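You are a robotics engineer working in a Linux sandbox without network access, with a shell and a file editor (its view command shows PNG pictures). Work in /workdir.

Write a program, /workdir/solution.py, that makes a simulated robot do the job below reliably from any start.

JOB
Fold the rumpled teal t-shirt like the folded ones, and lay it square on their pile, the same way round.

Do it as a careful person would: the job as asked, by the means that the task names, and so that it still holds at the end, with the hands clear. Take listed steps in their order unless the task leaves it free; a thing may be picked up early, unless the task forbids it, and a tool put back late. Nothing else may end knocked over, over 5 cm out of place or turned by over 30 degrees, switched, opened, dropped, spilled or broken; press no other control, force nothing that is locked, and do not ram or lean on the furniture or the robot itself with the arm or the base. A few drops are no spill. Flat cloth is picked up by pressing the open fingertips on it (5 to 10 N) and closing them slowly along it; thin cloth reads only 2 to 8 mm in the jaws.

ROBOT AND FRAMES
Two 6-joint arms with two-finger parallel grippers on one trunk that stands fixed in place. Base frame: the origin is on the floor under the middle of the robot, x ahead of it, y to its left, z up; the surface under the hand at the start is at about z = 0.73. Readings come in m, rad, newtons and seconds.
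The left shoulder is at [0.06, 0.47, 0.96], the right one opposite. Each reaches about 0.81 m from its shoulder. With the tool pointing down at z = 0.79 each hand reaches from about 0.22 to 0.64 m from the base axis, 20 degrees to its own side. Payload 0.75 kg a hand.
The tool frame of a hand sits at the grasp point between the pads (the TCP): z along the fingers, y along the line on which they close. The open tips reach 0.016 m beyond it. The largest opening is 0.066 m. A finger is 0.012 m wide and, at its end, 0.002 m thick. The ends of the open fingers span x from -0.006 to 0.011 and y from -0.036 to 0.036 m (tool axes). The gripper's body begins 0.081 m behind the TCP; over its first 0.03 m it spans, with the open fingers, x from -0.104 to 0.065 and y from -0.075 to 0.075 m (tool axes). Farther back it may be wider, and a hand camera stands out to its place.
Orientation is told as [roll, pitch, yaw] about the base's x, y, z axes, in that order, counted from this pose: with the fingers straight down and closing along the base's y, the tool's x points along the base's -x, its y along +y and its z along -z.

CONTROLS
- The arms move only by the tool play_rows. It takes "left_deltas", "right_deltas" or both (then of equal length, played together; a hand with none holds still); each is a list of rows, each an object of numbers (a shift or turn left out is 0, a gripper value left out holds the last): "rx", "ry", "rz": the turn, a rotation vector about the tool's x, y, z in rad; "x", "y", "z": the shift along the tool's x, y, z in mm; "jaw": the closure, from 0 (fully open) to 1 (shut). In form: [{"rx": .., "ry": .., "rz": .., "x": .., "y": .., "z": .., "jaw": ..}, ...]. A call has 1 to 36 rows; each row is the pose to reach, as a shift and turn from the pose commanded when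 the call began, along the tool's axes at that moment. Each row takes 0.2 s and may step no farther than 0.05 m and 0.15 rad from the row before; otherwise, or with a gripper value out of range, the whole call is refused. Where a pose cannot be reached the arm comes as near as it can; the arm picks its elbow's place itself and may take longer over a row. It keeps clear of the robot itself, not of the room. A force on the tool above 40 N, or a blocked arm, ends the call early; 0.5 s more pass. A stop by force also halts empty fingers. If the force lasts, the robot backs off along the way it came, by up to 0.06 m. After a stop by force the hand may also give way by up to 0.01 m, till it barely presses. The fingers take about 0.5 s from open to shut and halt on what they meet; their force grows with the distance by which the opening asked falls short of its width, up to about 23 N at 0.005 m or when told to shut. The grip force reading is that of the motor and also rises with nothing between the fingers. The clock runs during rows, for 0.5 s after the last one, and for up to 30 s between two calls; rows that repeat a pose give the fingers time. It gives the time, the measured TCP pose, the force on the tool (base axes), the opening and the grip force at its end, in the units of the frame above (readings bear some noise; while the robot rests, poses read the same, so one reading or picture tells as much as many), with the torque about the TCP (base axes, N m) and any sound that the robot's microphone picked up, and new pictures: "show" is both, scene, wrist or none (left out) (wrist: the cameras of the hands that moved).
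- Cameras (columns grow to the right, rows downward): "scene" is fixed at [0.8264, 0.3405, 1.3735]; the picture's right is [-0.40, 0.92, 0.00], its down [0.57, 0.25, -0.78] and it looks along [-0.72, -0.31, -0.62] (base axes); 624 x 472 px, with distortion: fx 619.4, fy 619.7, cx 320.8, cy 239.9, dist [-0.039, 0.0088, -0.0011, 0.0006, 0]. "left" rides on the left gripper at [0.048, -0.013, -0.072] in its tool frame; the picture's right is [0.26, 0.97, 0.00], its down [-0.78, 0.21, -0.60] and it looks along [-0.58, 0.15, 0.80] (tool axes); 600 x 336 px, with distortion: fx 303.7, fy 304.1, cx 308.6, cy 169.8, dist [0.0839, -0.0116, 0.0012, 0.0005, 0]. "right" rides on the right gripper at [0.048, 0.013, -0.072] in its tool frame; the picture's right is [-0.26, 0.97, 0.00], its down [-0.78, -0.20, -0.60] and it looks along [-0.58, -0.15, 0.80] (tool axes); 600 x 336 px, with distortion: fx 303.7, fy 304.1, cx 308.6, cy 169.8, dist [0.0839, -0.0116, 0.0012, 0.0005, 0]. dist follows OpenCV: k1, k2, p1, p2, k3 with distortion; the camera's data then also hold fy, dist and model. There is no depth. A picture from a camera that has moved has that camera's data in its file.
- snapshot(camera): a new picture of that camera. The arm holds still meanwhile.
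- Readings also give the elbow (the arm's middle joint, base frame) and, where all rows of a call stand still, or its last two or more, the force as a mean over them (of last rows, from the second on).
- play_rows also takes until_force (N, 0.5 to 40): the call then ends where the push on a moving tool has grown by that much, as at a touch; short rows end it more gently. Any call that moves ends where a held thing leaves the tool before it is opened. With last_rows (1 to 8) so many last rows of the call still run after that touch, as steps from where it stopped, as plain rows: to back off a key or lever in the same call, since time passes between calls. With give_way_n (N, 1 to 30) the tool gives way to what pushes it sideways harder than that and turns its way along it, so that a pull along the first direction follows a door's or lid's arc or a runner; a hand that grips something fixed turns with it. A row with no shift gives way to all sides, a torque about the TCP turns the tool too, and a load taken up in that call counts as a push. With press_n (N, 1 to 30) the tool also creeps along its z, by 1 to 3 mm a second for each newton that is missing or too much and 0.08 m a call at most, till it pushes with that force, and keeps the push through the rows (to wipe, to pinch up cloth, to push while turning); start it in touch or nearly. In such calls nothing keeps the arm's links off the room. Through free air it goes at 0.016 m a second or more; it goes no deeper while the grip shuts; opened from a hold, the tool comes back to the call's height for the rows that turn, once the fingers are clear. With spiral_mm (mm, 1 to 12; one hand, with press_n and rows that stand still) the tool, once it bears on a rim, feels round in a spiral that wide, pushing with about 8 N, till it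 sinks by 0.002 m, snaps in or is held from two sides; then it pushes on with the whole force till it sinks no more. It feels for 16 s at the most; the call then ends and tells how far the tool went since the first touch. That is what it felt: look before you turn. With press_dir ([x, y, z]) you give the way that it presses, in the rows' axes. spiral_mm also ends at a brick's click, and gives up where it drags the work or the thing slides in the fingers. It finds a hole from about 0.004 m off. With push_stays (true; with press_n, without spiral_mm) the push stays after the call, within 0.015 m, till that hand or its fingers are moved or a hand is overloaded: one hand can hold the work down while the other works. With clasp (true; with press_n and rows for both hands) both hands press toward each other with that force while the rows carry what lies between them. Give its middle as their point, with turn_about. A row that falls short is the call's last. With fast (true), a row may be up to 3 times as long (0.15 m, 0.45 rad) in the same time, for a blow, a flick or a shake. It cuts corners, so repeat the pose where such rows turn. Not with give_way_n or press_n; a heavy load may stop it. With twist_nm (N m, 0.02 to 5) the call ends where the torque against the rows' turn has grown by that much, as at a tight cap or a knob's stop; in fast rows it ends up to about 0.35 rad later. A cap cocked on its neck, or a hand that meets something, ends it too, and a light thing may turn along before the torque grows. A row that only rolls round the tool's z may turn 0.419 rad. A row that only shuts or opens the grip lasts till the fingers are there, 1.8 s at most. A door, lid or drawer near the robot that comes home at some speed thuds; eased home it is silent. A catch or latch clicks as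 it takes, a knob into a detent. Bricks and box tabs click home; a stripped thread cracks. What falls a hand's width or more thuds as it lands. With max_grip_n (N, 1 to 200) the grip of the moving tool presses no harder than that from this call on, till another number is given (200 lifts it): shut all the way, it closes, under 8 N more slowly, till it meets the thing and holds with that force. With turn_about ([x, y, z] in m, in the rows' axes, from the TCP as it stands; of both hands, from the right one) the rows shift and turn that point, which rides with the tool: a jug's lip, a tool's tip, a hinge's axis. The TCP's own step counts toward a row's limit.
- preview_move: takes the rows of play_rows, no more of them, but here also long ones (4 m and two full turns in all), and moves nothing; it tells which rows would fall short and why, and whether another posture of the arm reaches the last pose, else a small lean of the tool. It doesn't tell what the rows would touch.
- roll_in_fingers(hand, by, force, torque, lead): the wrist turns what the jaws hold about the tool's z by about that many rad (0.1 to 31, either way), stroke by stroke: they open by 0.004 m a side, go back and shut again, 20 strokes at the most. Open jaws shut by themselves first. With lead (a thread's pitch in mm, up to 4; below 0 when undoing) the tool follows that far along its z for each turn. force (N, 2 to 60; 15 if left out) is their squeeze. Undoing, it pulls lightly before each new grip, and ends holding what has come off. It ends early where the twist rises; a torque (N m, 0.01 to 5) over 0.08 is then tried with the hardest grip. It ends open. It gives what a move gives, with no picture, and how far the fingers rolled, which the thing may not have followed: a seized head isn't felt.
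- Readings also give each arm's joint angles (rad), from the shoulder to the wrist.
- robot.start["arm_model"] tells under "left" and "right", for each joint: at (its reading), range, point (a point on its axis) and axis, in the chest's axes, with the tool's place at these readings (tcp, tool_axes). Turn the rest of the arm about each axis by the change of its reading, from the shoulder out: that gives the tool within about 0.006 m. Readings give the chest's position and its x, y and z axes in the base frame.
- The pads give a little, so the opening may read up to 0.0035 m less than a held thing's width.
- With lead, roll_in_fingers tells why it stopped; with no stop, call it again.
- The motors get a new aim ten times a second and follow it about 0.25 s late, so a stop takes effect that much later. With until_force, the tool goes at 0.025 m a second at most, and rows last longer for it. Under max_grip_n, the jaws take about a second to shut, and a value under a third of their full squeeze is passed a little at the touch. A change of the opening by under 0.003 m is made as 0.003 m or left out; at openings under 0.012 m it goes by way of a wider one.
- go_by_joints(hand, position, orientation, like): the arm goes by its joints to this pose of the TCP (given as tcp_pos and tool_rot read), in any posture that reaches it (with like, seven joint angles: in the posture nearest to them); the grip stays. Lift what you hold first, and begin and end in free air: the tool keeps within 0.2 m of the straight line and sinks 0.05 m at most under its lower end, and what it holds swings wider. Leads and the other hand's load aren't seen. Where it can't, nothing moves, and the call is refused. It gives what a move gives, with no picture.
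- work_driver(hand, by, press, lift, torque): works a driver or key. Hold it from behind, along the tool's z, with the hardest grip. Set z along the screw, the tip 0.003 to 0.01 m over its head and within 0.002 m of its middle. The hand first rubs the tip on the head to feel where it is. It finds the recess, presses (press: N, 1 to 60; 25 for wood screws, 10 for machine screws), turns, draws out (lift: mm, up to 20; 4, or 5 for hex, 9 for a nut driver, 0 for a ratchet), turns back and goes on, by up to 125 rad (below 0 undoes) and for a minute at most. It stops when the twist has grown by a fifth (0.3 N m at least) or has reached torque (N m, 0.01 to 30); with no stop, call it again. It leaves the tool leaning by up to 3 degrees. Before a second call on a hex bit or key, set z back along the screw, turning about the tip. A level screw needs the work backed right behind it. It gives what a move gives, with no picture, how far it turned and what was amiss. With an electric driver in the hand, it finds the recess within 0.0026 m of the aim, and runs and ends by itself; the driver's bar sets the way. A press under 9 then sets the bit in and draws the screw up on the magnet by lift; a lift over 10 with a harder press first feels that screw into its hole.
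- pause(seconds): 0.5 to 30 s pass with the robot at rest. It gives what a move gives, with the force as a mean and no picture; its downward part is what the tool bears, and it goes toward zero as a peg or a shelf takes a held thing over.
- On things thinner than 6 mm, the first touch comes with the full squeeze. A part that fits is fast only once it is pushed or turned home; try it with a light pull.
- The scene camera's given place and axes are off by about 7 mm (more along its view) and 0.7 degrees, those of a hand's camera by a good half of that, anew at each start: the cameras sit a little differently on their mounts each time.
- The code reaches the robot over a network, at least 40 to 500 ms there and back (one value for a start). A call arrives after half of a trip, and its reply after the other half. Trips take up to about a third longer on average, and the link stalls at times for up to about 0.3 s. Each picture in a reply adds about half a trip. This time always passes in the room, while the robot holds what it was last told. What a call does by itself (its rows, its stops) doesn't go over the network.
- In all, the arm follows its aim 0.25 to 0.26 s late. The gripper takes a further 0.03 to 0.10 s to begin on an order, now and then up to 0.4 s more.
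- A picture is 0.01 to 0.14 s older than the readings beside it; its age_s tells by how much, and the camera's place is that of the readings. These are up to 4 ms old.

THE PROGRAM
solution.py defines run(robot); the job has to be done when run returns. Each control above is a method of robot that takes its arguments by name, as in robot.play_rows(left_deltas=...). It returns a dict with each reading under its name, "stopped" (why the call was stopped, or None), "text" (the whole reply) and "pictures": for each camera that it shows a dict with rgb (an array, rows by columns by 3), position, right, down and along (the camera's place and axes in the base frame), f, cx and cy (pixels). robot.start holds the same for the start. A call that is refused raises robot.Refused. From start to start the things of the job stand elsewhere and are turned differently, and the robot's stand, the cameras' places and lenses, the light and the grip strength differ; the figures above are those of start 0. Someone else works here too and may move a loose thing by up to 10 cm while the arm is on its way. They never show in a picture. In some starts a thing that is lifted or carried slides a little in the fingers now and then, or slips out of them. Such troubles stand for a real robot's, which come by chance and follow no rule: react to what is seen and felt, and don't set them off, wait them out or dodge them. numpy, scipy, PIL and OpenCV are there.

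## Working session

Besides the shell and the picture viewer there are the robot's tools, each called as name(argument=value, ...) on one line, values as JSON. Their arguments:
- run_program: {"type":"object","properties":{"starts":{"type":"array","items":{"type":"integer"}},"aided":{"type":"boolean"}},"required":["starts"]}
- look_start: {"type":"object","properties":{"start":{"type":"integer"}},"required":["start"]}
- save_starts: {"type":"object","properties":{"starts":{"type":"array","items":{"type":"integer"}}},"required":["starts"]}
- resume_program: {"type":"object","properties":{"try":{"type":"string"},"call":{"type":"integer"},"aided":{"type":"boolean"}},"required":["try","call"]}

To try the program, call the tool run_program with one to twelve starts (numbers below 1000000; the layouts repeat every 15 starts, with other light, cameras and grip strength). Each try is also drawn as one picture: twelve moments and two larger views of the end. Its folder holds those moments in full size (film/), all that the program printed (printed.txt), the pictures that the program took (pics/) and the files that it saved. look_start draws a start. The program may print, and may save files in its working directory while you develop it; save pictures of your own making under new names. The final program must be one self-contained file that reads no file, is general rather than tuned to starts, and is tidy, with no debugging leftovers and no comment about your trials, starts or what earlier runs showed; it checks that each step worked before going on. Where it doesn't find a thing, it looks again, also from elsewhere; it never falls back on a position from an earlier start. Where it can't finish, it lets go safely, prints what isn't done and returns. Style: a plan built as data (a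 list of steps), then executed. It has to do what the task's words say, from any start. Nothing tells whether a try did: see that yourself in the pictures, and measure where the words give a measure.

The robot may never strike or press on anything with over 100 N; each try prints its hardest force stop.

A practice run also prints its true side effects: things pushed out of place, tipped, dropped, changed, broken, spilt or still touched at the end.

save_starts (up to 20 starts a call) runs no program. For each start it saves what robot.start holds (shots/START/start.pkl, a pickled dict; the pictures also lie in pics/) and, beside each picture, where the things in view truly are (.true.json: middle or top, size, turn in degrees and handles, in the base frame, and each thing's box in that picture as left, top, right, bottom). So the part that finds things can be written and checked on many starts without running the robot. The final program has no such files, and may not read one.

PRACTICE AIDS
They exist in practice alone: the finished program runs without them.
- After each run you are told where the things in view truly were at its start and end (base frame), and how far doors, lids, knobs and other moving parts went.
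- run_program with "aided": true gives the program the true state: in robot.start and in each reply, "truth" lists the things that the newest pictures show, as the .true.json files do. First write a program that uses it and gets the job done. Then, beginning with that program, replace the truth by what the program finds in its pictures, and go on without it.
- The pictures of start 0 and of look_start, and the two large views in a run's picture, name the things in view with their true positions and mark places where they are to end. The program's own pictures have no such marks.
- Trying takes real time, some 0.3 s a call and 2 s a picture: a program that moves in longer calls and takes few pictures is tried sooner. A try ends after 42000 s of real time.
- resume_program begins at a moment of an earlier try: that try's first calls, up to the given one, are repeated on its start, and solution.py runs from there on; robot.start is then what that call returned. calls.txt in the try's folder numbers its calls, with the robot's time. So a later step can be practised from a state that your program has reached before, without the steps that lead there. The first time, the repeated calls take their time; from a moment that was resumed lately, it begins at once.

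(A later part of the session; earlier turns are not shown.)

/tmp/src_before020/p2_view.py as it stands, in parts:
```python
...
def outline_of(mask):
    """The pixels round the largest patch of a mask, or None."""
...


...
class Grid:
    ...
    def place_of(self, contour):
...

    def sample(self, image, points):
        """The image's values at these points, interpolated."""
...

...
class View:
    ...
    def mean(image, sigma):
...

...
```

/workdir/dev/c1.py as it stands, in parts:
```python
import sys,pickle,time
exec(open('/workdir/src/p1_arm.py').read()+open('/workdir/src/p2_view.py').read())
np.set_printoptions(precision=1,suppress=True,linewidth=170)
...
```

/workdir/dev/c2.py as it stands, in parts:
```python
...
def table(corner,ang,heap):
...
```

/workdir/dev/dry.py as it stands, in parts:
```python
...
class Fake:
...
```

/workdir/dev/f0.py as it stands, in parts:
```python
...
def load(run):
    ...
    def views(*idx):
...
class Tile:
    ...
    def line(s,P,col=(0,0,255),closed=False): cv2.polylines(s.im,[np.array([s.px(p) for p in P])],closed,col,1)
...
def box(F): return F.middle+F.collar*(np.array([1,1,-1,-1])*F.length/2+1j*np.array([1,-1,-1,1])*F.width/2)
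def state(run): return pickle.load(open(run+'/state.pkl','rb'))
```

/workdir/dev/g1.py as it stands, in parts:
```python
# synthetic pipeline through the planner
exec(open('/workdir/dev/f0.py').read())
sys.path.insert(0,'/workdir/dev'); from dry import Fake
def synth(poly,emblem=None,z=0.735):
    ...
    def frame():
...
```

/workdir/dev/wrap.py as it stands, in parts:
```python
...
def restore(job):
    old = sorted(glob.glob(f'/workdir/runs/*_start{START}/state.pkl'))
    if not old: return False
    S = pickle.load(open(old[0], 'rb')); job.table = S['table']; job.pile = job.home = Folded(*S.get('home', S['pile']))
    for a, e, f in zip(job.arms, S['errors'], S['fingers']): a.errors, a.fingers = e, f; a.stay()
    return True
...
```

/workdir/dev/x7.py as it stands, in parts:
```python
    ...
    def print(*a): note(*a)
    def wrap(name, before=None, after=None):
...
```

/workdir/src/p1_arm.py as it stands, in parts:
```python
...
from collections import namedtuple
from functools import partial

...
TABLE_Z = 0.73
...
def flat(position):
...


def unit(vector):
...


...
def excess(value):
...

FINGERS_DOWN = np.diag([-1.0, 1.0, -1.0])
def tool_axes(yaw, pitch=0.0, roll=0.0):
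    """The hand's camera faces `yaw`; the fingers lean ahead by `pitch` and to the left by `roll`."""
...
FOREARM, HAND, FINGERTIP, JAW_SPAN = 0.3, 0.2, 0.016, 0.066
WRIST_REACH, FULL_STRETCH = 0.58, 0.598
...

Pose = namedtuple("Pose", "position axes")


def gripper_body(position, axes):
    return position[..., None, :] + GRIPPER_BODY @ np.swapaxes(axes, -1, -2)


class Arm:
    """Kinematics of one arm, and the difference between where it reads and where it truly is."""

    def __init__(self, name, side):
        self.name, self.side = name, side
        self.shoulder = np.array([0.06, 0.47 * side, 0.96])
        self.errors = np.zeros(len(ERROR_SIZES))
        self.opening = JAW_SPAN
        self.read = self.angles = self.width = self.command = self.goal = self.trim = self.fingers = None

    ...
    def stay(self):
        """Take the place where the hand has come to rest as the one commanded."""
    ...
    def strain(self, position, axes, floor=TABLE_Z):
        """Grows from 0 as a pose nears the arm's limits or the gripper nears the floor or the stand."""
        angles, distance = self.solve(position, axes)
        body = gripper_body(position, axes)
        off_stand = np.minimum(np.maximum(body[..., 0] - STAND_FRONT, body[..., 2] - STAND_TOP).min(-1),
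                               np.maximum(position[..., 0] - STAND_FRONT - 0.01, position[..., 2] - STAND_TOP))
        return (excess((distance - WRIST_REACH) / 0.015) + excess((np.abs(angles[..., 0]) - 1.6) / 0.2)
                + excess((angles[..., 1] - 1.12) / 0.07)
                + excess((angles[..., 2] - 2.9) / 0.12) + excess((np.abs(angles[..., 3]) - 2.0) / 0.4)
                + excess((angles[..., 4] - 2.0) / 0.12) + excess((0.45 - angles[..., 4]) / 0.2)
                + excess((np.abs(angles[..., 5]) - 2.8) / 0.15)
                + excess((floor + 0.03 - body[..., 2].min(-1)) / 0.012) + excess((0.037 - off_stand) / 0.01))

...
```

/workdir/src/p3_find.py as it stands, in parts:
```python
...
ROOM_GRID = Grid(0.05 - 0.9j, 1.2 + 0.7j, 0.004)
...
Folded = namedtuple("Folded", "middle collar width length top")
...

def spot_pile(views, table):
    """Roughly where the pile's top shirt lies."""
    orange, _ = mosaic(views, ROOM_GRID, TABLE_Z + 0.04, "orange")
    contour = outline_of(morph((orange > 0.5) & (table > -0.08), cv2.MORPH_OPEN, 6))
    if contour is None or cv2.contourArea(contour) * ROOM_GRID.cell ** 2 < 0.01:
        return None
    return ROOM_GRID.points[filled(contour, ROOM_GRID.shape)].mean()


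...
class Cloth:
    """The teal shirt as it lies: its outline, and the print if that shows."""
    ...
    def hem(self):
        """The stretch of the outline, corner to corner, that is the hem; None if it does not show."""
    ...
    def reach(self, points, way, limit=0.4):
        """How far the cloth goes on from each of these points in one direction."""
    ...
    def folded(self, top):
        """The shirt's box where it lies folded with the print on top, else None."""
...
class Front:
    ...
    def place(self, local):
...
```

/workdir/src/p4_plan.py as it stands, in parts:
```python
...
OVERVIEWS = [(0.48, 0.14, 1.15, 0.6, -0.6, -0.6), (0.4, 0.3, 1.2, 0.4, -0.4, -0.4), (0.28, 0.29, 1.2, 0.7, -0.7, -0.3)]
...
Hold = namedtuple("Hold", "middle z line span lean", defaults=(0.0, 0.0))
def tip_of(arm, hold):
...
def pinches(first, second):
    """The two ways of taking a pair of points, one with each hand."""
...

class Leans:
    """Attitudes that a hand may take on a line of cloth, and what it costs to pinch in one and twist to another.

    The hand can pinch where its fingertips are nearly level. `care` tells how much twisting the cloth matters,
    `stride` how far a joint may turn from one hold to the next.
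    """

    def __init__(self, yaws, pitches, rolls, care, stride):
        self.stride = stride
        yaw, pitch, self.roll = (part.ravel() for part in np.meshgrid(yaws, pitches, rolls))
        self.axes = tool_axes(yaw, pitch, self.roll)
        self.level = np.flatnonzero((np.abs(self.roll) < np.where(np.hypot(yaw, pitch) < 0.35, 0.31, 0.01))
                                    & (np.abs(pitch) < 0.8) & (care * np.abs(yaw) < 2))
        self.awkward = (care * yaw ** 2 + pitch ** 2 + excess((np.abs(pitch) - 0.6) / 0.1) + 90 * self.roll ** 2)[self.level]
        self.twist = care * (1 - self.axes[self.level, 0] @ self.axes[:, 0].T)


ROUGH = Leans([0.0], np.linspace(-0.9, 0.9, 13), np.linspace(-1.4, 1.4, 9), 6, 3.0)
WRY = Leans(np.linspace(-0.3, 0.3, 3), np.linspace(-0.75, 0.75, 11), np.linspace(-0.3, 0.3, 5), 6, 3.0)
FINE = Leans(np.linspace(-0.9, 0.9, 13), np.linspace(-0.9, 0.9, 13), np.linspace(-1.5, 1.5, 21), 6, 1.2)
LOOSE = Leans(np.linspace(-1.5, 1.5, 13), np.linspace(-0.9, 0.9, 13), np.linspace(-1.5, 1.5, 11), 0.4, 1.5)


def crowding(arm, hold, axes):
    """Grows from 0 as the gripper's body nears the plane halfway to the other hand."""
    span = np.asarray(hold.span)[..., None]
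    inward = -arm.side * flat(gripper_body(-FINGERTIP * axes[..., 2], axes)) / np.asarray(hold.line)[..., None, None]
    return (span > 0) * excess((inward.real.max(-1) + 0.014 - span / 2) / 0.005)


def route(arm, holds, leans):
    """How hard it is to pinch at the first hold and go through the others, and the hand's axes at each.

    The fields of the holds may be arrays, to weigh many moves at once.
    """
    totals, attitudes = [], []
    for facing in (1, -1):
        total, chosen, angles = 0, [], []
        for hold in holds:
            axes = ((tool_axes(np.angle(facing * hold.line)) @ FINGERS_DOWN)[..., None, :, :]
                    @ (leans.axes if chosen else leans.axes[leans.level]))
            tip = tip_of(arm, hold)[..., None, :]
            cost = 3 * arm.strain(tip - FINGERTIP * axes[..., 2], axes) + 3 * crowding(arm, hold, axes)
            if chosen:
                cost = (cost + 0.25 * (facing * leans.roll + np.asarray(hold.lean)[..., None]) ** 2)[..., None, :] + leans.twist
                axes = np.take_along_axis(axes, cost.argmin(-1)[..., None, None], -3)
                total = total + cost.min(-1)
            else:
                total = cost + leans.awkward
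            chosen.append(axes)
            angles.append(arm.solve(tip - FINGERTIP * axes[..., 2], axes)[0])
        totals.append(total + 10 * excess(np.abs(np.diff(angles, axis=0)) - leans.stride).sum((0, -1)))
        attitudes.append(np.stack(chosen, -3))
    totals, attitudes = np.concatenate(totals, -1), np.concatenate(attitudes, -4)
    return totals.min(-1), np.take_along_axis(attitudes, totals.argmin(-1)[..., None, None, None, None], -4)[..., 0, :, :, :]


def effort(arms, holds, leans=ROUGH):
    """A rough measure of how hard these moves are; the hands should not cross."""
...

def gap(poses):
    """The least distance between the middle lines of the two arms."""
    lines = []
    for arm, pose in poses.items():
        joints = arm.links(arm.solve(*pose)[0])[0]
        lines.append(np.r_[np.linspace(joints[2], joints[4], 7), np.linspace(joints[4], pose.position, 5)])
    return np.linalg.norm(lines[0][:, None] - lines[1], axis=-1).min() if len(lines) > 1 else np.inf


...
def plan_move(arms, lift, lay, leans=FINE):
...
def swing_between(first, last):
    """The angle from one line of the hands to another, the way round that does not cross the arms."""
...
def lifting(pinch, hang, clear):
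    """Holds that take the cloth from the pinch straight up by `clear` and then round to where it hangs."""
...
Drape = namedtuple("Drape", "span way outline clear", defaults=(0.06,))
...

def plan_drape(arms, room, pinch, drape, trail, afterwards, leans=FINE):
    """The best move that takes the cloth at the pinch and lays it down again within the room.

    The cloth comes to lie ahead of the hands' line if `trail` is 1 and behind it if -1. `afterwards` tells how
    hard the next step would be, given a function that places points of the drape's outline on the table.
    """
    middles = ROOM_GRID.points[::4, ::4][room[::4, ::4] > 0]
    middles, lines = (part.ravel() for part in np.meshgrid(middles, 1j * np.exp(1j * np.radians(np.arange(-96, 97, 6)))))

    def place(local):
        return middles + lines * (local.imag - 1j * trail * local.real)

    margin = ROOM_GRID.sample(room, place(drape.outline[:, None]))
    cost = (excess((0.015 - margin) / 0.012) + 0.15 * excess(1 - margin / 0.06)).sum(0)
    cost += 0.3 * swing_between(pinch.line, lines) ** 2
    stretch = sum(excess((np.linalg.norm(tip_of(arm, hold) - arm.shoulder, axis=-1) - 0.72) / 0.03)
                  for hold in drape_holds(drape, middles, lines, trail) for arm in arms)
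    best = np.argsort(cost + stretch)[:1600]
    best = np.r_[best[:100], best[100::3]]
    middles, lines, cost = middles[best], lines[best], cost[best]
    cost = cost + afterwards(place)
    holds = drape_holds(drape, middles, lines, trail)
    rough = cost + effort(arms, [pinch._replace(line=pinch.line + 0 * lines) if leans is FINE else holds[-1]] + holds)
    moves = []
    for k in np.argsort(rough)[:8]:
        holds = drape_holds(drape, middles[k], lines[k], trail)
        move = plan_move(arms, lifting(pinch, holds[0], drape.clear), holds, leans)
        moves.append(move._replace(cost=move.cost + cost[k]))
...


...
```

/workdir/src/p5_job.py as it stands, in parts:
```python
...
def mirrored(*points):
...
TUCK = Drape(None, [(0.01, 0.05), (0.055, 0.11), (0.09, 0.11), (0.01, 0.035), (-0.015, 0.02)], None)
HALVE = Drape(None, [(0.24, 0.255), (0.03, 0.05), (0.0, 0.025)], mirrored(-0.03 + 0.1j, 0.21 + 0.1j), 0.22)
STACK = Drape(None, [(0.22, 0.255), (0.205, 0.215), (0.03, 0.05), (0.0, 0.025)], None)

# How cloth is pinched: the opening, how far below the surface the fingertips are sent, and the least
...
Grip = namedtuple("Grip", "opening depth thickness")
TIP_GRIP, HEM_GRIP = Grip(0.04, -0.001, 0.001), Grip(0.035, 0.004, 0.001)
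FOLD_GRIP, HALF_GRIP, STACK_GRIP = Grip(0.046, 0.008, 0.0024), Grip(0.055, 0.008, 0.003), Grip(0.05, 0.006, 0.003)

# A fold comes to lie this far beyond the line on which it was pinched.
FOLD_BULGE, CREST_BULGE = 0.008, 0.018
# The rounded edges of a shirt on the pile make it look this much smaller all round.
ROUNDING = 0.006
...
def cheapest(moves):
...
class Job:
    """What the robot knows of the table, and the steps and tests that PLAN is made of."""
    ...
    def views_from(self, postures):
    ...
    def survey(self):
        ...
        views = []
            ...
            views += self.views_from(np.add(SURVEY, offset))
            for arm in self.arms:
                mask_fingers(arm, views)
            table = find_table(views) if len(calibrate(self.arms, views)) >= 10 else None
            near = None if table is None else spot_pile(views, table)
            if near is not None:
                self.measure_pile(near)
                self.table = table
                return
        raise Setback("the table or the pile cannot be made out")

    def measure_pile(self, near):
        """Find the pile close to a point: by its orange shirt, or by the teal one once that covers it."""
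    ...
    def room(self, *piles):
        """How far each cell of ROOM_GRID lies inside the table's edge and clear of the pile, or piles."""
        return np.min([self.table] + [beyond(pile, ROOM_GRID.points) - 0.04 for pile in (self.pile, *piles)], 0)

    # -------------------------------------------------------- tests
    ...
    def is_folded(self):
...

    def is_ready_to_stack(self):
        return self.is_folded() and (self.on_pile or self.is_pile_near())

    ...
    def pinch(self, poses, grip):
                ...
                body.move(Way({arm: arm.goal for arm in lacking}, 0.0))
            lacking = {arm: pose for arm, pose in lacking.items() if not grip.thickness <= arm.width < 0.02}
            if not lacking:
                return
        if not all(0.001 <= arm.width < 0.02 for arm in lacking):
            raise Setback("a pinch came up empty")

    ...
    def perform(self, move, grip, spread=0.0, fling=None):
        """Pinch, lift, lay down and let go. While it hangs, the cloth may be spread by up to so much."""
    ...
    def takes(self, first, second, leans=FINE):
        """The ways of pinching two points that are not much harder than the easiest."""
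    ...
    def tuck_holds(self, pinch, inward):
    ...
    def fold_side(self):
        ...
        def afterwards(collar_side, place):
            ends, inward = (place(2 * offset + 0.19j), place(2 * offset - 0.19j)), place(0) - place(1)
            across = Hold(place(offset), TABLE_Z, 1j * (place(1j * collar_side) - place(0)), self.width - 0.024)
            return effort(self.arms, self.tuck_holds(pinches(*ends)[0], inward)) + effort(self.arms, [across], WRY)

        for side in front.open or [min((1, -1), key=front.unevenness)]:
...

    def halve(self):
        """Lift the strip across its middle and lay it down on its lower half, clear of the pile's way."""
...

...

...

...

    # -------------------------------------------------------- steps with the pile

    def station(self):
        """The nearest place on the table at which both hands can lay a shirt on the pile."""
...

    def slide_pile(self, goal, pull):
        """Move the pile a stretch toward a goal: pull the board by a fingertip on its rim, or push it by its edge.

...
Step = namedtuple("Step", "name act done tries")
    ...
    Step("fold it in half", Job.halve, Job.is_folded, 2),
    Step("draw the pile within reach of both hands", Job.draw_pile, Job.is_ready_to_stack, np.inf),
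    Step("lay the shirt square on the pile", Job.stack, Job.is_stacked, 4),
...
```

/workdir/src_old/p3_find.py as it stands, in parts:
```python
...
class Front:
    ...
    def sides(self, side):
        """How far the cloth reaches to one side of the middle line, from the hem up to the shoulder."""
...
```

```bash
cd /workdir; cp -r src /tmp/src_before021; cat > /tmp/ed1.py <<'E'
import sys; sys.path.insert(0,'/workdir/dev'); from sub import sub
sub('p1_arm.py',[
('''        self.opening = JAW_SPAN
        self.read''','''        self.opening, self.walls = JAW_SPAN, []
        self.read'''),
('''        """Grows from 0 as a pose nears the arm's limits or the gripper nears the floor or the stand."""
''','''        """Grows from 0 as a pose nears the arm's limits or the gripper nears the floor, the stand or a wall."""
'''),
('''        return (excess((distance - WRIST_REACH) / 0.015) +''','''        berth = np.interp(body[..., 2], (0.97, 1.0, 1.15, 1.25), (0.065, 0.0, 0.0, -0.3))
        walls = sum(excess((berth + wall.beyond(flat(body))).max(-1) / 0.012) for wall in self.walls)
        return (walls + excess((distance - WRIST_REACH) / 0.015) +'''),
('''Pose = namedtuple("Pose", "position axes")
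''','''Pose = namedtuple("Pose", "position axes")


class Wall(namedtuple("Wall", "point outward")):
    """An edge of the table beyond which other furniture may stand."""

    def beyond(self, points):
        return ((points - self.point) / self.outward).real
'''),
])
sub('p3_find.py',[
('''def spot_pile(views, table):''','''def far_edges(table):
    """The edges of the table that face away from the robot."""
    corners = ROOM_GRID.place_of(cv2.boxPoints(cv2.minAreaRect(outline_of(table > 0)))[:, None])
    middles = (corners + np.roll(corners, 1)) / 2
    return [Wall(point, outward) for point, outward in zip(middles, unit(middles - corners.mean())) if outward.real > 0.3]


def spot_pile(views, table):'''),
])
s=open('/workdir/src/p4_plan.py').read()
a=s.index('class Leans:'); b=s.index('def crowding')
s=s[:a]+'''class Leans:
    """Attitudes that a hand may take on a line of cloth, and how awkward it is to pinch in each.

    The hand pinches with level fingertips that close across the line; or, given a `scoop`, astride an edge of the
    cloth and leaning inward by that much. `care` tells how much twisting the cloth matters, `stride` how far a
    joint may turn from one hold to the next.
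    """

    def __init__(self, yaws, pitches, rolls, care, stride, scoop=0.0):
        self.care, self.stride = care, stride
        yaw, pitch, roll = (part.ravel() for part in np.meshgrid(yaws, pitches, rolls))
        self.axes = tool_axes(yaw + bool(scoop) * np.pi / 2, pitch, roll)
        self.ahead = np.arctan2(-self.axes[:, 1, 2], -self.axes[:, 2, 2])
        self.awkward = care * yaw ** 2 + pitch ** 2 + excess((np.abs(pitch) - 0.6) / 0.1)
        self.pinching = {side: np.flatnonzero(np.isclose(roll, side * scoop) & (np.abs(pitch) < 0.8) & (care * yaw ** 2 < 2.5))
                         for side in (1, -1)}


ROUGH = Leans([0.0], np.linspace(-0.9, 0.9, 13), np.linspace(-1.4, 1.4, 9), 6, 3.0)
WRY = Leans(np.linspace(-0.6, 0.6, 5), np.linspace(-0.75, 0.75, 11), [0.0], 6, 3.0)
FINE = Leans(np.linspace(-0.9, 0.9, 13), np.linspace(-0.9, 0.9, 13), np.linspace(-1.5, 1.5, 21), 6, 1.2)
LOOSE = Leans(np.linspace(-1.5, 1.5, 13), np.linspace(-0.9, 0.9, 13), np.linspace(-1.5, 1.5, 11), 0.4, 1.5)
ASTRIDE = Leans(np.linspace(-0.6, 0.6, 9), np.linspace(-1.35, 1.35, 19), np.linspace(-0.9, 0.9, 13), 6, 1.2, 0.3)
ROUGH_ASTRIDE = Leans([0.0], np.linspace(-1.2, 1.2, 11), np.linspace(-0.9, 0.9, 7), 6, 3.0, 0.3)


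'''+s[b:]
open('/workdir/src/p4_plan.py','w').write(s)
sub('p4_plan.py',[
('''        total, chosen, angles = 0, [], []
        for hold in holds:
            axes = ((tool_axes(np.angle(facing * hold.line)) @ FINGERS_DOWN)[..., None, :, :]
                    @ (leans.axes if chosen else leans.axes[leans.level]))
''','''        total, chosen, angles, pinching = 0, [], [], leans.pinching[arm.side * facing]
        twist = leans.care * (1 - leans.axes[pinching, 0] @ leans.axes[:, 0].T)
        for hold in holds:
            axes = ((tool_axes(np.angle(facing * hold.line)) @ FINGERS_DOWN)[..., None, :, :]
                    @ (leans.axes if chosen else leans.axes[pinching]))
'''),
('''(facing * leans.roll + np.asarray(hold.lean)[..., None]) ** 2)[..., None, :] + leans.twist''','''(facing * leans.ahead - np.asarray(hold.lean)[..., None]) ** 2)[..., None, :] + twist'''),
('''total = cost + leans.awkward
''','''total = cost + leans.awkward[pinching]
'''),
('''def gap(poses):''','''def stretch(arms, holds):
    """A still rougher measure: it grows from 0 as the holds get too far from the shoulders."""
    return sum(excess((np.linalg.norm(tip_of(arm, hold) - arm.shoulder, axis=-1) - 0.72) / 0.03) for hold in holds for arm in arms)


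def gap(poses):'''),
('''    stretch = sum(excess((np.linalg.norm(tip_of(arm, hold) - arm.shoulder, axis=-1) - 0.72) / 0.03)
                  for hold in drape_holds(drape, middles, lines, trail) for arm in arms)
    best = np.argsort(cost + stretch)[:1600]
''','''    best = np.argsort(cost + stretch(arms, drape_holds(drape, middles, lines, trail)))[:1600]
'''),
('''    margin = ROOM_GRID.sample(room, place(drape.outline[:, None]))
    cost = (excess((0.015 - margin) / 0.012) + 0.15 * excess(1 - margin / 0.06)).sum(0)
    cost += 0.3 * swing_between(pinch.line, lines) ** 2
''','''    cost = cramp(room, place(drape.outline[:, None])) + 0.3 * swing_between(pinch.line, lines) ** 2
'''),
('''def plan_drape(''','''def cramp(room, points):
    """Grows from 0 as cloth at these points nears the bounds of the room."""
    margin = ROOM_GRID.sample(room, points)
    return (excess((0.015 - margin) / 0.012) + 0.15 * excess(1 - margin / 0.06)).sum(0)


def plan_drape('''),
('''    rough = cost + effort(arms, [pinch._replace(line=pinch.line + 0 * lines) if leans is FINE else holds[-1]] + holds)
''','''    rough = cost + effort(arms, [holds[-1] if leans is LOOSE else pinch._replace(line=pinch.line + 0 * lines)] + holds,
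                          ROUGH_ASTRIDE if leans is ASTRIDE else ROUGH)
'''),
])
s=open('/workdir/src/p5_job.py').read()
a=s.index('    def halve(self):'); b=s.index('    # -------------------------------------------------------- steps with the pile')
s=s[:a]+'''    def halving_holds(self, pinch, way, lead):
        """The holds with which a strip that points this way is halved; it is first drawn toward its collar by `lead`."""
        trail = np.sign((way / (-1j * pinch.line)).real)
        return drape_holds(HALVE._replace(span=pinch.span + 0.005), pinch.middle + way * (lead - HALVE.way[0][0]), pinch.line, trail)

    def halve(self):
        """Lift the strip across its middle and draw it over its lower half; both ends stay on the table."""
        front, moves = self.front, []
        middle = front.place(front.length - self.length + 0.005)
        for pinch in self.takes(*(middle + way * (self.cloth.reach(middle, way) - 0.011) for way in (1j * front.way, -1j * front.way))):
            for lead in HALVING_LEADS:
                holds = self.halving_holds(pinch, front.way, lead)
                move = plan_move(self.arms, lifting(pinch, holds[0], HALVE.clear), holds)
                moves.append(move._replace(cost=move.cost + 15 * lead + cramp(self.room(), holds[-1].middle + front.way * HALVE.outline)))
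        self.perform(cheapest(moves), HALF_GRIP)

    def shoulders(self, package, z=TABLE_Z):
        """The hold astride both sides of a folded shirt, near its collar."""
        return Hold(package.middle + package.collar * (package.length / 2 - CARRY_INSET), z, 1j * package.collar,
                    package.width - 2 * ASTRIDE_INSET)

    def shoulder_pinch(self, z=TABLE_Z):
        middle, across = self.shoulders(self.package).middle, 1j * self.package.collar
        return pinches(*(middle + way * (self.cloth.reach(middle, way) - ASTRIDE_INSET) for way in (across, -across)))[0]._replace(z=z)

    def make_way(self):
        """Carry the folded shirt to where it is clear of the pile's way and easy to take again."""
        pinch, station = self.shoulder_pinch(), self.station()

        def afterwards(place):
            again = Hold(place(0), TABLE_Z, 1j * (place(0) - place(1)), pinch.span)
            return effort(self.arms, [again], ROUGH_ASTRIDE) + 0.5 * swing_between(again.line, 1j * station.collar) ** 2

        self.perform(plan_drape(self.arms, self.room(*self.lane()), pinch, CARRY._replace(span=pinch.span), -1, afterwards, ASTRIDE), STACK_GRIP)

    def stack_holds(self, place, span):
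        return drape_holds(CARRY._replace(span=span), self.shoulders(place).middle, 1j * place.collar, -1, place.top)

    def stack_effort(self, pile):
        holds = self.stack_holds(pile._replace(collar=pile.collar + 0 * pile.middle), self.width - 2 * ASTRIDE_INSET)
        return effort(self.arms, [self.shoulders(Folded(0.35 + 0 * pile.middle, 1 + 0 * pile.middle, self.width, 0, 0))] + holds, ROUGH_ASTRIDE)

    def stack(self):
        """Lift the folded shirt by its shoulders, so that no fold can open, and lay it down on the pile."""
        package, pile = self.package, self.pile
        pinch = self.shoulder_pinch(pile.top + 0.002 if self.on_pile else TABLE_Z)
        if self.on_pile:
            self.stack_miss += 0.7 * (package.middle - pile.middle)
        holds = self.stack_holds(pile._replace(middle=pile.middle - self.stack_miss, length=package.length), pinch.span)
        self.perform(plan_move(self.arms, lifting(pinch, holds[0], holds[0].z - pinch.z), holds, ASTRIDE), STACK_GRIP)
        self.on_pile = True

'''+s[b:]
open('/workdir/src/p5_job.py','w').write(s)
sub('p5_job.py',[
('''HALVE = Drape(None, [(0.24, 0.255), (0.03, 0.05), (0.0, 0.025)], mirrored(-0.03 + 0.1j, 0.21 + 0.1j), 0.22)
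STACK = Drape(None, [(0.22, 0.255), (0.205, 0.215), (0.03, 0.05), (0.0, 0.025)], None)
''','''HALVE = Drape(None, [(0.28, 0.15), (0.21, 0.125), (0.13, 0.065), (0.04, 0.035), (0.0, 0.025)], mirrored(-0.01 + 0.09j), 0.1)
HALVING_LEADS = (0.0, 0.04, 0.08)
CARRY = Drape(None, [(0.19, 0.235), (0.185, 0.19), (0.12, 0.14), (0.03, 0.05), (0.0, 0.02)], mirrored(-0.04 + 0.11j, 0.19 + 0.1j), 0.21)
'''),
('Grip(0.05, 0.006, 0.003)','Grip(0.056, 0.004, 0.004)'),
('''FOLD_BULGE, CREST_BULGE = 0.008, 0.018
''','''FOLD_BULGE = 0.008
# The folded shirt is carried this far from its collar, the jaws closing this far inside its sides.
CARRY_INSET, ASTRIDE_INSET = 0.045, 0.01
'''),
('''                self.measure_pile(near)
                self.table = table
''','''                for arm in self.arms:
                    arm.walls = far_edges(table)
                self.measure_pile(near)
                self.table = table
'''),
('''        return np.min([self.table] + [beyond(pile, ROOM_GRID.points) - 0.04 for pile in (self.pile, *piles)], 0)
''','''        return np.min([self.table] + [-0.03 - wall.beyond(ROOM_GRID.points) for wall in self.body.left.walls]
                      + [beyond(pile, ROOM_GRID.points) - 0.04 for pile in (self.pile, *piles)], 0)
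'''),
('''    def is_ready_to_stack(self):
''','''    def is_out_of_the_way(self):
        return self.is_folded() and (self.on_pile or (
            ROOM_GRID.sample(self.room(*self.lane()), self.cloth.outline).min() > -0.005
            and ROOM_GRID.sample(self.room(self.station()), flat(tip_of(self.body.right, self.shoulder_pinch()))) > 0.02))

    def is_ready_to_stack(self):
'''),
('''    def slide_pile(self''','''    def lane(self):
        """The places that the pile passes on its way to the station."""
        return [self.home._replace(middle=middle) for middle in np.linspace(self.pile.middle, self.station().middle, 5)]

    def slide_pile(self'''),
('''            across = Hold(place(offset), TABLE_Z, 1j * (place(1j * collar_side) - place(0)), self.width - 0.024)
            return effort(self.arms, self.tuck_holds(pinches(*ends)[0], inward)) + effort(self.arms, [across], WRY)
''','''            way = place(1j * collar_side) - place(0)
            across = Hold(place(offset), TABLE_Z, 1j * way, self.width - 0.024)
            crest = self.halving_holds(across, way, HALVING_LEADS[1])[-1]
            return (effort(self.arms, self.tuck_holds(pinches(*ends)[0], inward)) + effort(self.arms, [across], WRY)
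                    + stretch(self.arms, [crest]) + cramp(self.room(), crest.middle + way * HALVE.outline[:, None]))
'''),
('''if not grip.thickness <= arm.width < 0.02}''','''if not grip.thickness <= arm.width < 0.6 * grip.opening}'''),
('''if not all(0.001 <= arm.width < 0.02 for arm in lacking):''','''if not all(0.001 <= arm.width < 0.6 * grip.opening for arm in lacking):'''),
('''    Step("draw the pile within''','''    Step("carry it out of the pile's way", Job.make_way, Job.is_out_of_the_way, 2),
    Step("draw the pile within'''),
])
E
python /tmp/ed1.py; cat dev/g1.py; cat dev/dry.py | head -60
```

```text
# synthetic pipeline through the planner
exec(open('/workdir/dev/f0.py').read())
sys.path.insert(0,'/workdir/dev'); from dry import Fake
def synth(poly,emblem=None,z=0.735):
    c=Cloth.__new__(Cloth); g=CLOTH_GRID; i=(np.array(poly)-g.low)/g.cell
    m=cv2.fillPoly(np.zeros(g.shape,np.uint8),[np.round(np.stack([i.imag,i.real],1)).astype(np.int32)],1)>0
    c.mask=m; c.area=m.sum()*4e-6; c.whole=True; c.middle=g.points[m].mean(); c.depth=g.depth(m); c.outline=evenly(g.place_of(outline_of(m))); c.emblem=emblem; c.z=z
    return c
Cloth.has_moved=lambda s,v:False
def half(w): return np.array([0.159j,0.29+0.159j,0.27+0.21j,0.34+0.24j,0.395+0.15j,0.43+0.055j,0.42] if w is None else [1j*w,0.412+1j*w,0.43+0.055j,0.42])
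def shirt(hem,way,l=None,r=None): return hem+way*np.r_[half(l),half(r).conj()[::-1]]
T=[]
R=[r for r in runs('011') if len(sys.argv)<2 or r[-3:] in sys.argv[1:]]
for r in R:
    log,arms,views=load(r); S=state(r); V=views(4,5,6)
    f=Fake(globals(),log[0]); job=Job(f); job.table=S['table']; job.pile=job.home=Folded(*S['pile']); job.views_from(OVERVIEWS[-1:])
    job.cloth=Cloth(V,0.75)
    t=Tile(V,0.52-0.08j,0.52,0.73,380,r[-3:]); t.line(ROOM_GRID.place_of(outline_of(job.room()>0)),(255,255,255),True)
    M=[]; P=job.perform
    def perform(move,*a,**k): M.append(move); print('  %.1f'%move.cost,'(%.0fs)'%(time.time()-t0),end=''); P(move._replace(cost=0),*a,**k); job.views_from(OVERVIEWS)
    job.perform=perform; print(r[-3:],'eff %.1f'%job.pinch_effort(*job.cloth.tips(0.024),LOOSE),end='')
    def frame():
        h,p=M[-1].holds[-1],M[-1].holds[-2]; return h.middle,unit(p.middle-h.middle),h.line
    def setf(hem,way,l=None,r=None,col=(0,0,255)):
        p=shirt(hem,way,l,r); job.cloth=synth(p,hem+way*0.284); job.front=Front(job.cloth,hem+way*0.43,way); t.line(p,col,True)
    if not job.is_at_hand():
        t0=time.time(); tips=job.cloth.tips(0.024); job.fetch(); a,b=M[-1].holds[0].middle,M[-1].holds[-1].middle; t.line([a,b],(0,255,255)); o=max(tips,key=lambda p:abs(p-a))
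        if abs(o-b)>0.44: o=b+0.44*unit(o-b)
        job.cloth=synth([b,(o+b)/2+0.2j*(o-b),o,(o+b)/2-0.2j*(o-b)])
    t0=time.time(); job.shake_out(); m,a,l=frame(); t.line(m+a*np.array([0.22j,-0.22j,0.25-0.16j,0.25+0.16j]),(0,0,0),True)
    job.hem=m+a*np.array([0.25-0.159j,0.25+0.159j]); job.cloth.emblem=None
    t0=time.time(); job.lay_flat(); m,a,l=frame(); setf(m,a); F=job.front
    t0=time.time(); job.fold_side(); m,a,l=frame(); p=M[-1].holds[0]; way=F.way*l/p.line; side=int(np.sign(((p.middle-F.place(0))/F.way).imag))
    hem=m+a*0.085-way*0.205; setf(hem,way,*((0.093,None) if side>0 else (None,0.093)),col=(255,0,0))
    t0=time.time(); job.tuck_side(); setf(hem,way,0.093,0.093,(255,0,0))
    t0=time.time(); job.halve(); m,a,l=frame(); job.package=Folded(m+a*0.095,a,0.186,0.226,0.75); t.line(box(job.package),(0,255,0),True)
    st=job.station(); t.line(box(st),(0,128,255),True); print('  station',np.round((st.middle-job.home.middle)/job.home.collar,2),'%.1f'%job.stack_effort(st),end='')
    job.pile=st; t0=time.time(); job.stack()
    print('  bad',f.bad,'t',round(f.t)); T.append(t)
sheet(T,4)
# dry run of solution.py against an ideal arm; pictures are stale
import sys,pickle,os,numpy as np
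from scipy.spatial.transform import Rotation as Rot
class Fake:
    Refused=Exception
    def __init__(s,g,start):
        s.g=g; s.start=start; s.arms={n:g['Arm'](n,k) for n,k in (('left',1),('right',-1))}
        for a in s.arms.values(): a.take_reading(start)
        s.p={n:a.read for n,a in s.arms.items()}; s.t=0; s.w={n:0.066 for n in s.arms}; s.bad=0; s.quiet=False
    def go_by_joints(s,hand,position,orientation,like):
        s.p[hand]=(np.array(position),Rot.from_euler('xyz',orientation).as_matrix()@s.g['FINGERS_DOWN']); return s.play_rows()
    def play_rows(s,**k):
        g=s.g; n=0
        for h,a in s.arms.items():
            rows=k.get(h+'_deltas')
            if not rows: continue
            assert len(rows)<=36
            p0,R0=s.p[h]; last=s.p[h]; ql=a.solve(*last)[0]
            for i,r in enumerate(rows):
                p=p0+R0@np.array([r[x] for x in 'xyz'])/1000; R=R0@g['turn']([r['r'+x] for x in 'xyz']); lim=3 if k.get('fast') else 1
                if np.linalg.norm(p-last[0])>0.05*lim or Rot.from_matrix(last[1].T@R).magnitude()>0.15*lim: print('   REFUSED',h,i)
                q,d=a.solve(p,R)
                if d>0.602 or q[1]>1.22 or q[2]>3.1 or abs(q[3])>3.05 or q[4]>2.19 or abs(q[5])>3.05 or abs(q-ql).max()>0.6*lim: print('   BAD row',h,i,p.round(3),q.round(2),round(d,3)); s.bad+=1
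                last=(p,R); ql=q; s.w[h]=max(0.066*(1-r['jaw']),0.003)
            s.p[h]=last; n=len(rows)
        s.t+=0.2*n+0.7
        o={k:v for k,v in s.start.items() if k!='arm_model'}; o['time_s']=round(s.t,1); o['stopped']=None
        for h,(p,R) in s.p.items():
            o[h+'_tcp_pos']=list(p); o[h+'_tool_rot']=list(Rot.from_matrix(R@g['FINGERS_DOWN']).as_euler('xyz')); o[h+'_gripper_width']=s.w[h]
            q=s.arms[h].solve(p,R)[0].copy(); q[[0,3,5]]*=-s.arms[h].side; o[h+'_joint angles']=list(np.insert(q,2,0))
        o['pictures']={}
        for h,a in s.arms.items():
            if k.get('show') and h+'_deltas' in k:
                P=dict(s.start['pictures'][h]); M=s.p[h][1]@a.read.axes.T
                P['position']=s.p[h][0]+M@(P['position']-a.read.position)
                for x in ('right','down','along'): P[x]=M@P[x]
                o['pictures'][h]=P
        return o
if __name__=='__main__':
    os.chdir('/tmp'); g={}; exec(open('/workdir/solution.py').read(),g)
    f=Fake(g,pickle.load(open('/workdir/shots/1/start.pkl','rb'))); job=g['Job'](f)
    v=job.views_from(sorted(g['SURVEY']+g['OVERVIEWS'],key=lambda n:job.arms[0].solve(*g['posture'](job.arms[0],*n))[0][5])); print(f.t)
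    for a in job.arms: g['mask_fingers'](a,v)
    job.views_from(g['OVERVIEWS'][-1:])
    for near in (0.4-0.55j,0.45-0.31j,0.79-0.36j):
        for v in job.close_views(near+0.14*np.exp(0.25j*np.pi*np.arange(8)),0.78,3): print(job.arms[1].goal.position)
    print(f.t)
```

```bash
cd /workdir; cat > /tmp/ed2.py <<'E'
import sys,re; sys.path.insert(0,'/workdir/dev'); from sub import sub
sub('p1_arm.py',[('from functools import partial','from functools import cached_property, partial')])
sub('p5_job.py',[('''    def station(self):''','''    @cached_property
    def station(self):'''),
('''        pinch, station = self.shoulder_pinch(), self.station()
''','''        pinch = self.shoulder_pinch()
'''),('1j * station.collar','1j * self.station.collar')])
s=open('/workdir/src/p5_job.py').read().replace('self.station()','self.station'); open('/workdir/src/p5_job.py','w').write(s)
s=open('/workdir/dev/wrap.py').read().replace("a.errors, a.fingers = e, f; a.stay()","a.errors, a.fingers, a.walls = e, f, far_edges(job.table); a.stay()"); open('/workdir/dev/wrap.py','w').write(s)
s=open('/workdir/dev/g1.py').read()
a=s.index("    t0=time.time(); job.halve()"); b=s.index("    print('  bad'")
s=s[:a]+'''    def setp(mid,way,col):
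        job.package=Folded(mid,way,0.186,0.22,0.75); job.cloth=synth(box(job.package)); t.line(box(job.package),col,True)
    t0=time.time(); job.halve(); m,a,l=frame(); setp(m+a*0.1,a,(0,255,0))
    st=job.station; t.line(box(st),(0,128,255),True)
    if not job.is_out_of_the_way():
        print(' | park',end=''); t0=time.time(); job.make_way(); m,a,l=frame(); setp(m+a*0.065,-a,(0,255,255)); print(' ok' if job.is_out_of_the_way() else ' NO',end='')
    print('  station',np.round((st.middle-job.home.middle)/job.home.collar,2),'%.1f'%job.stack_effort(st),end='')
    job.pile=st; t0=time.time(); job.stack()
'''+s[b:]
s=s.replace("job.views_from(OVERVIEWS[-1:])\n","job.views_from(OVERVIEWS[-1:])\n    for a in job.arms: a.walls=far_edges(job.table)\n",1)
open('/workdir/dev/g1.py','w').write(s)
E
python /tmp/ed2.py; time python dev/g1.py 2>&1 | cut -c1-260
```

```text
105 eff 2.2  6.8 (2s)  6.3 (5s)  23.5 (10s)  0.6 (0s)  18.1 (0s)  station (-0.05+0.28j) 1.4  1.8 (0s)  bad 0 t 156
106 eff 0.4  0.8 (2s)  2.4 (4s)  11.8 (9s)  0.4 (0s)  40.0 (0s)  station (-0.05+0.18j) 0.8  1.6 (0s)  bad 0 t 156
107 eff 0.1  0.4 (2s)  3.0 (4s)  8.8 (9s)  0.6 (0s)  35.3 (0s) | park  1.1 (2s) ok  station (-0.05+0.26j) 1.7  1.5 (0s)  bad 0 t 181
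108 eff 0.0  0.5 (2s)  2.5 (5s)  10.0 (10s)  0.4 (0s)  21.7 (0s) | park  0.6 (2s) ok  station (-0.1+0.26j) 1.9  1.8 (0s)  bad 0 t 173
109 eff 1.0  6.2 (2s)  4.0 (5s)  18.5 (13s)  0.5 (0s)  42.2 (1s)   BAD row left 1 [ 0.464 -0.025  0.747] [-0.68  1.22  0.73 -0.83  1.06  1.6 ] 0.584
   BAD row left 2 [ 0.464 -0.025  0.739] [-0.68  1.24  0.72 -0.83  1.06  1.61] 0.585
   BAD row left 3 [ 0.464 -0.025  0.739] [-0.68  1.24  0.72 -0.83  1.06  1.61] 0.585
   BAD row left 4 [ 0.464 -0.025  0.739] [-0.68  1.24  0.72 -0.83  1.06  1.61] 0.585
 | park  2.0 (4s) NO  station (-0.07+0.38j) 1.0  1.0 (0s)  bad 4 t 189
110 eff 0.2  0.7 (3s)  2.4 (8s)  9.8 (17s)  0.6 (0s)  37.6 (1s) | park  1.1 (4s) ok  station (-0.05+0.26j) 1.9  1.9 (0s)  bad 0 t 193
111 eff 0.0  0.3 (3s)  2.6 (8s)  9.4 (18s)  0.6 (0s)  35.3 (1s) | park  1.1 (5s) ok  station (-0.08+0.26j) 1.9  1.6 (0s)  bad 0 t 180
112 eff 5.2  10.9 (3s)  4.5 (8s)  19.5 (17s)  0.4 (0s)  40.6 (1s)   BAD row left 1 [ 0.464 -0.025  0.748] [-0.72  1.23  0.65 -0.63  1.1   1.44] 0.59
   BAD row left 2 [ 0.464 -0.025  0.74 ] [-0.72  1.25  0.64 -0.63  1.1   1.44] 0.591
   BAD row left 3 [ 0.464 -0.025  0.74 ] [-0.72  1.25  0.64 -0.63  1.1   1.44] 0.591
   BAD row left 4 [ 0.464 -0.025  0.74 ] [-0.72  1.25  0.64 -0.63  1.1   1.44] 0.591
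 | park  2.2 (4s) NO  station (-0.02+0.4j) 0.6  0.9 (0s)  bad 4 t 189
113 eff 2.3  3.0 (3s)  2.6 (9s)  11.1 (17s)  0.4 (0s)  37.4 (1s)  station (-0.02+0.06j) 2.0  2.8 (0s)  bad 0 t 158
114 eff 0.0  0.3 (3s)  2.5 (8s)  9.0 (15s)  0.3 (0s)  34.7 (1s) | park  1.3 (3s) ok  station (-0.07+0.24j) 2.1  2.0 (0s)  bad 0 t 184
115 eff 0.0  0.4 (4s)  10.5 (10s)  36.8 (16s)  0.1 (0s)  41.2 (1s)   BAD row right 0 [ 0.472 -0.036  0.754] [ 0.81  1.22  0.52 -0.    1.4   0.92] 0.598
   BAD row right 1 [ 0.471 -0.036  0.746] [ 0.81  1.24  0.52 -0.    1.39  0.92] 0.598
   BAD row right 2 [ 0.471 -0.036  0.738] [ 0.81  1.25  0.52 -0.    1.37  0.92] 0.598
   BAD row right 3 [ 0.471 -0.036  0.738] [ 0.81  1.25  0.52 -0.    1.37  0.92] 0.598
   BAD row right 4 [ 0.471 -0.036  0.738] [ 0.81  1.25  0.52 -0.    1.37  0.92] 0.598
 | park  2.4 (4s) ok  station (-0.07+0.22j) 1.5  1.2 (0s)  bad 5 t 174
116 eff 91.1  4.5 (1s)  0.3 (3s)  9.5 (6s)  122.1 (15s)  0.1 (0s)  61.9 (2s)   BAD row right 2 [ 0.472 -0.002  0.739] [ 0.87  1.23  0.56 -0.06  1.21  0.39] 0.596
   BAD row right 3 [ 0.472 -0.002  0.739] [ 0.87  1.23  0.56 -0.06  1.21  0.39] 0.596
   BAD row right 4 [ 0.472 -0.002  0.739] [ 0.87  1.23  0.56 -0.06  1.21  0.39] 0.596
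 | park  3.0 (3s) ok  station (-0.05+0.12j) 1.5  1.2 (0s)  bad 3 t 197
real	6m1.747s
user	6m22.357s
sys	0m20.510s
```

View /workdir/viz/a.png

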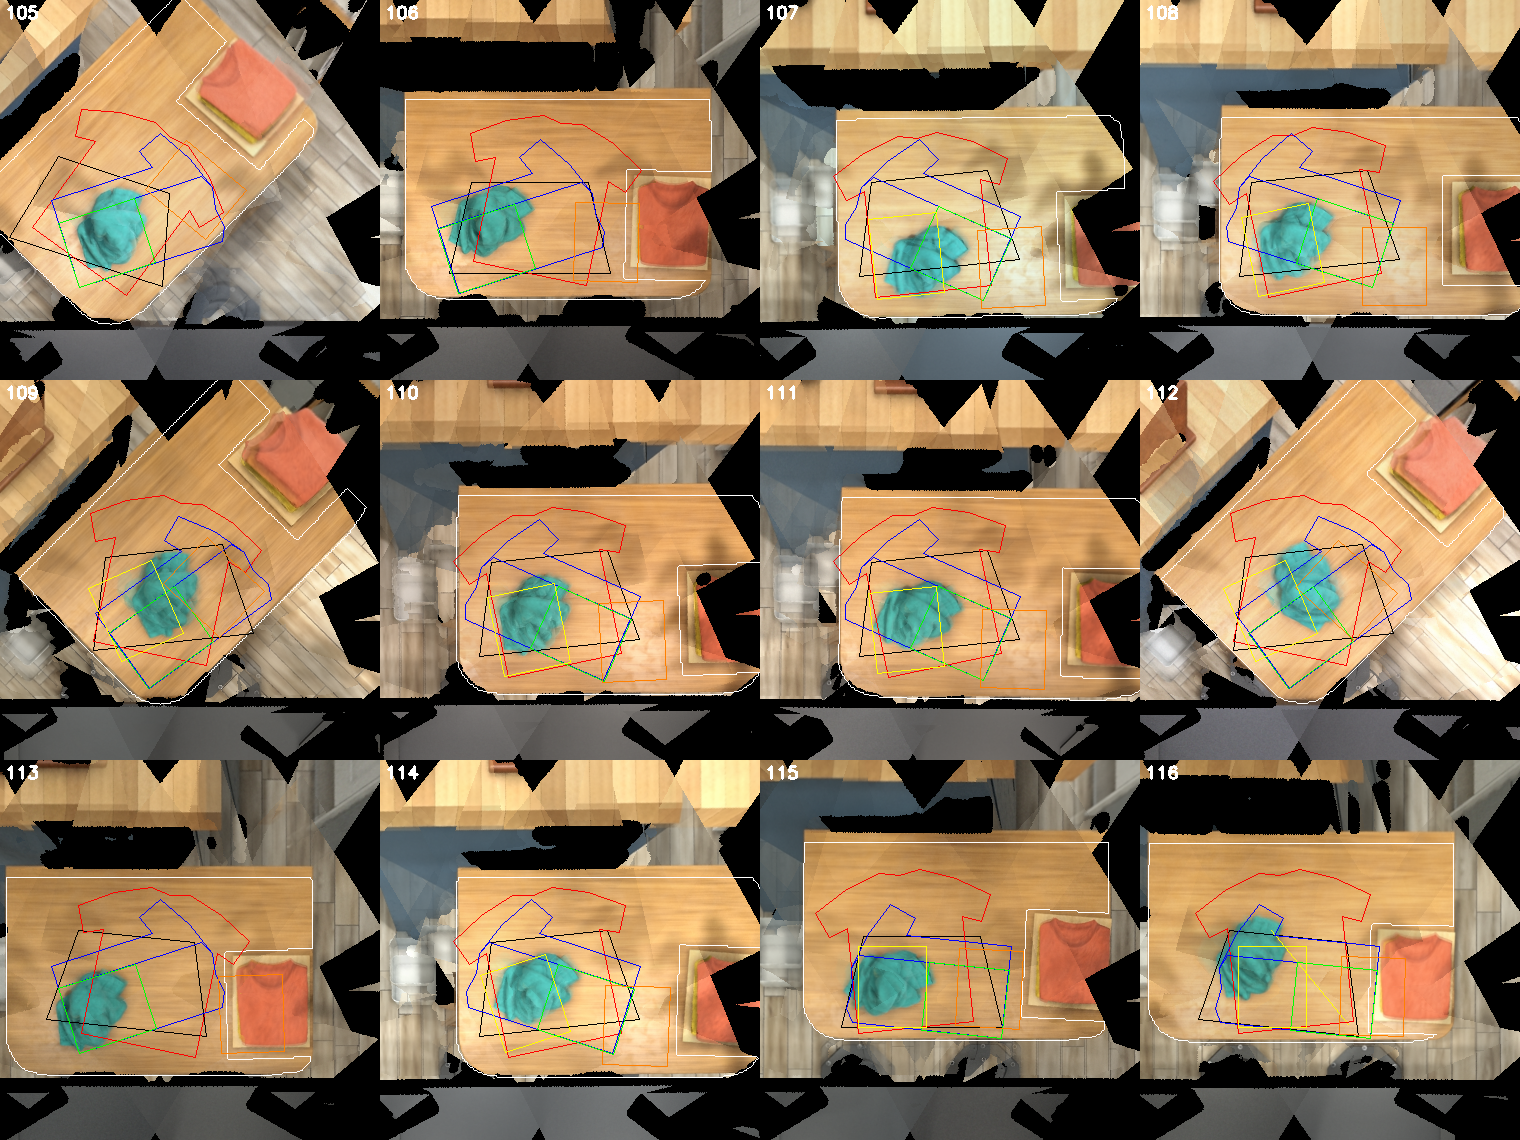

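```bash
cd /workdir; cat > dev/why.py <<'E'
def why(move):
    for h,stop in zip(move.holds,move.poses):
        print('    ',np.round(h.middle,2),'%.2f'%h.z,'%.0f'%np.degrees(np.angle(h.line)),*[f"{a.name[0]} strain {3*a.strain(*p):.1f} crowd {3*crowding(a,h,p.axes):.1f} z{np.round(p.axes[:,2],2)} x{np.round(p.axes[:2,0],1)} |" for a,p in stop.items()],'gap %.3f'%gap(stop))
E
cat > dev/g4.py <<'E'
exec(open('/workdir/dev/f0.py').read()); exec(open('/workdir/dev/why.py').read())
sys.path.insert(0,'/workdir/dev'); from dry import Fake
r='/workdir/runs/'+sys.argv[1]; log,arms,views=load(r); S=state(r); c=int(sys.argv[2])
job=Job(Fake(globals(),log[0])); job.table=S['table']; job.pile=job.home=Folded(*S['home'])
for a in job.arms: a.walls=far_edges(job.table)
job.cloth=Cloth(views(c-2,c-1,c)); job.front=job.cloth.front(); job.hem=job.cloth.hem(); job.package=job.cloth.folded(0.75)
def perform(move,*a,**k): print(move.cost); why(move)
job.perform=perform
for name in sys.argv[3:]: getattr(job,name)()
E
python dev/g4.py 020_start113 41 halve; python dev/g4.py 020_start111 41 halve;  python dev/g4.py 020_start107 41 halve; python dev/g4.py 020_start116 32 fold_side
```

```text
37.72867148943795
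89.60044663609655
27.73645895897656
44.28285740404845Traceback (most recent call last):
  File "/workdir/dev/g4.py", line 9, in <module>
    for name in sys.argv[3:]: getattr(job,name)()
                              ~~~~~~~~~~~~~~~~~^^
  File "<string>", line 1422, in halve
  File "/workdir/dev/g4.py", line 7, in perform
    def perform(move,*a,**k): print(move.cost); why(move)
                                                ~~~^^^^^^
  File "<string>", line 3, in why
TypeError: unsupported format string passed to numpy.ndarray.__format__
Traceback (most recent call last):
  File "/workdir/dev/g4.py", line 9, in <module>
    for name in sys.argv[3:]: getattr(job,name)()
                              ~~~~~~~~~~~~~~~~~^^
  File "<string>", line 1422, in halve
  File "/workdir/dev/g4.py", line 7, in perform
    def perform(move,*a,**k): print(move.cost); why(move)
                                                ~~~^^^^^^
  File "<string>", line 3, in why
TypeError: unsupported format string passed to numpy.ndarray.__format__
Traceback (most recent call last):
  File "/workdir/dev/g4.py", line 9, in <module>
    for name in sys.argv[3:]: getattr(job,name)()
                              ~~~~~~~~~~~~~~~~~^^
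  File "<string>", line 1422, in halve
  File "/workdir/dev/g4.py", line 7, in perform
    def perform(move,*a,**k): print(move.cost); why(move)
                                                ~~~^^^^^^
  File "<string>", line 3, in why
TypeError: unsupported format string passed to numpy.ndarray.__format__
Traceback (most recent call last):
  File "/workdir/dev/g4.py", line 9, in <module>
    for name in sys.argv[3:]: getattr(job,name)()
                              ~~~~~~~~~~~~~~~~~^^
  File "<string>", line 1399, in fold_side
  File "/workdir/dev/g4.py", line 7, in perform
    def perform(move,*a,**k): print(move.cost); why(move)
                                                ~~~^^^^^^
  File "<string>", line 3, in why
TypeError: unsupported format string passed to numpy.ndarray.__format__
```

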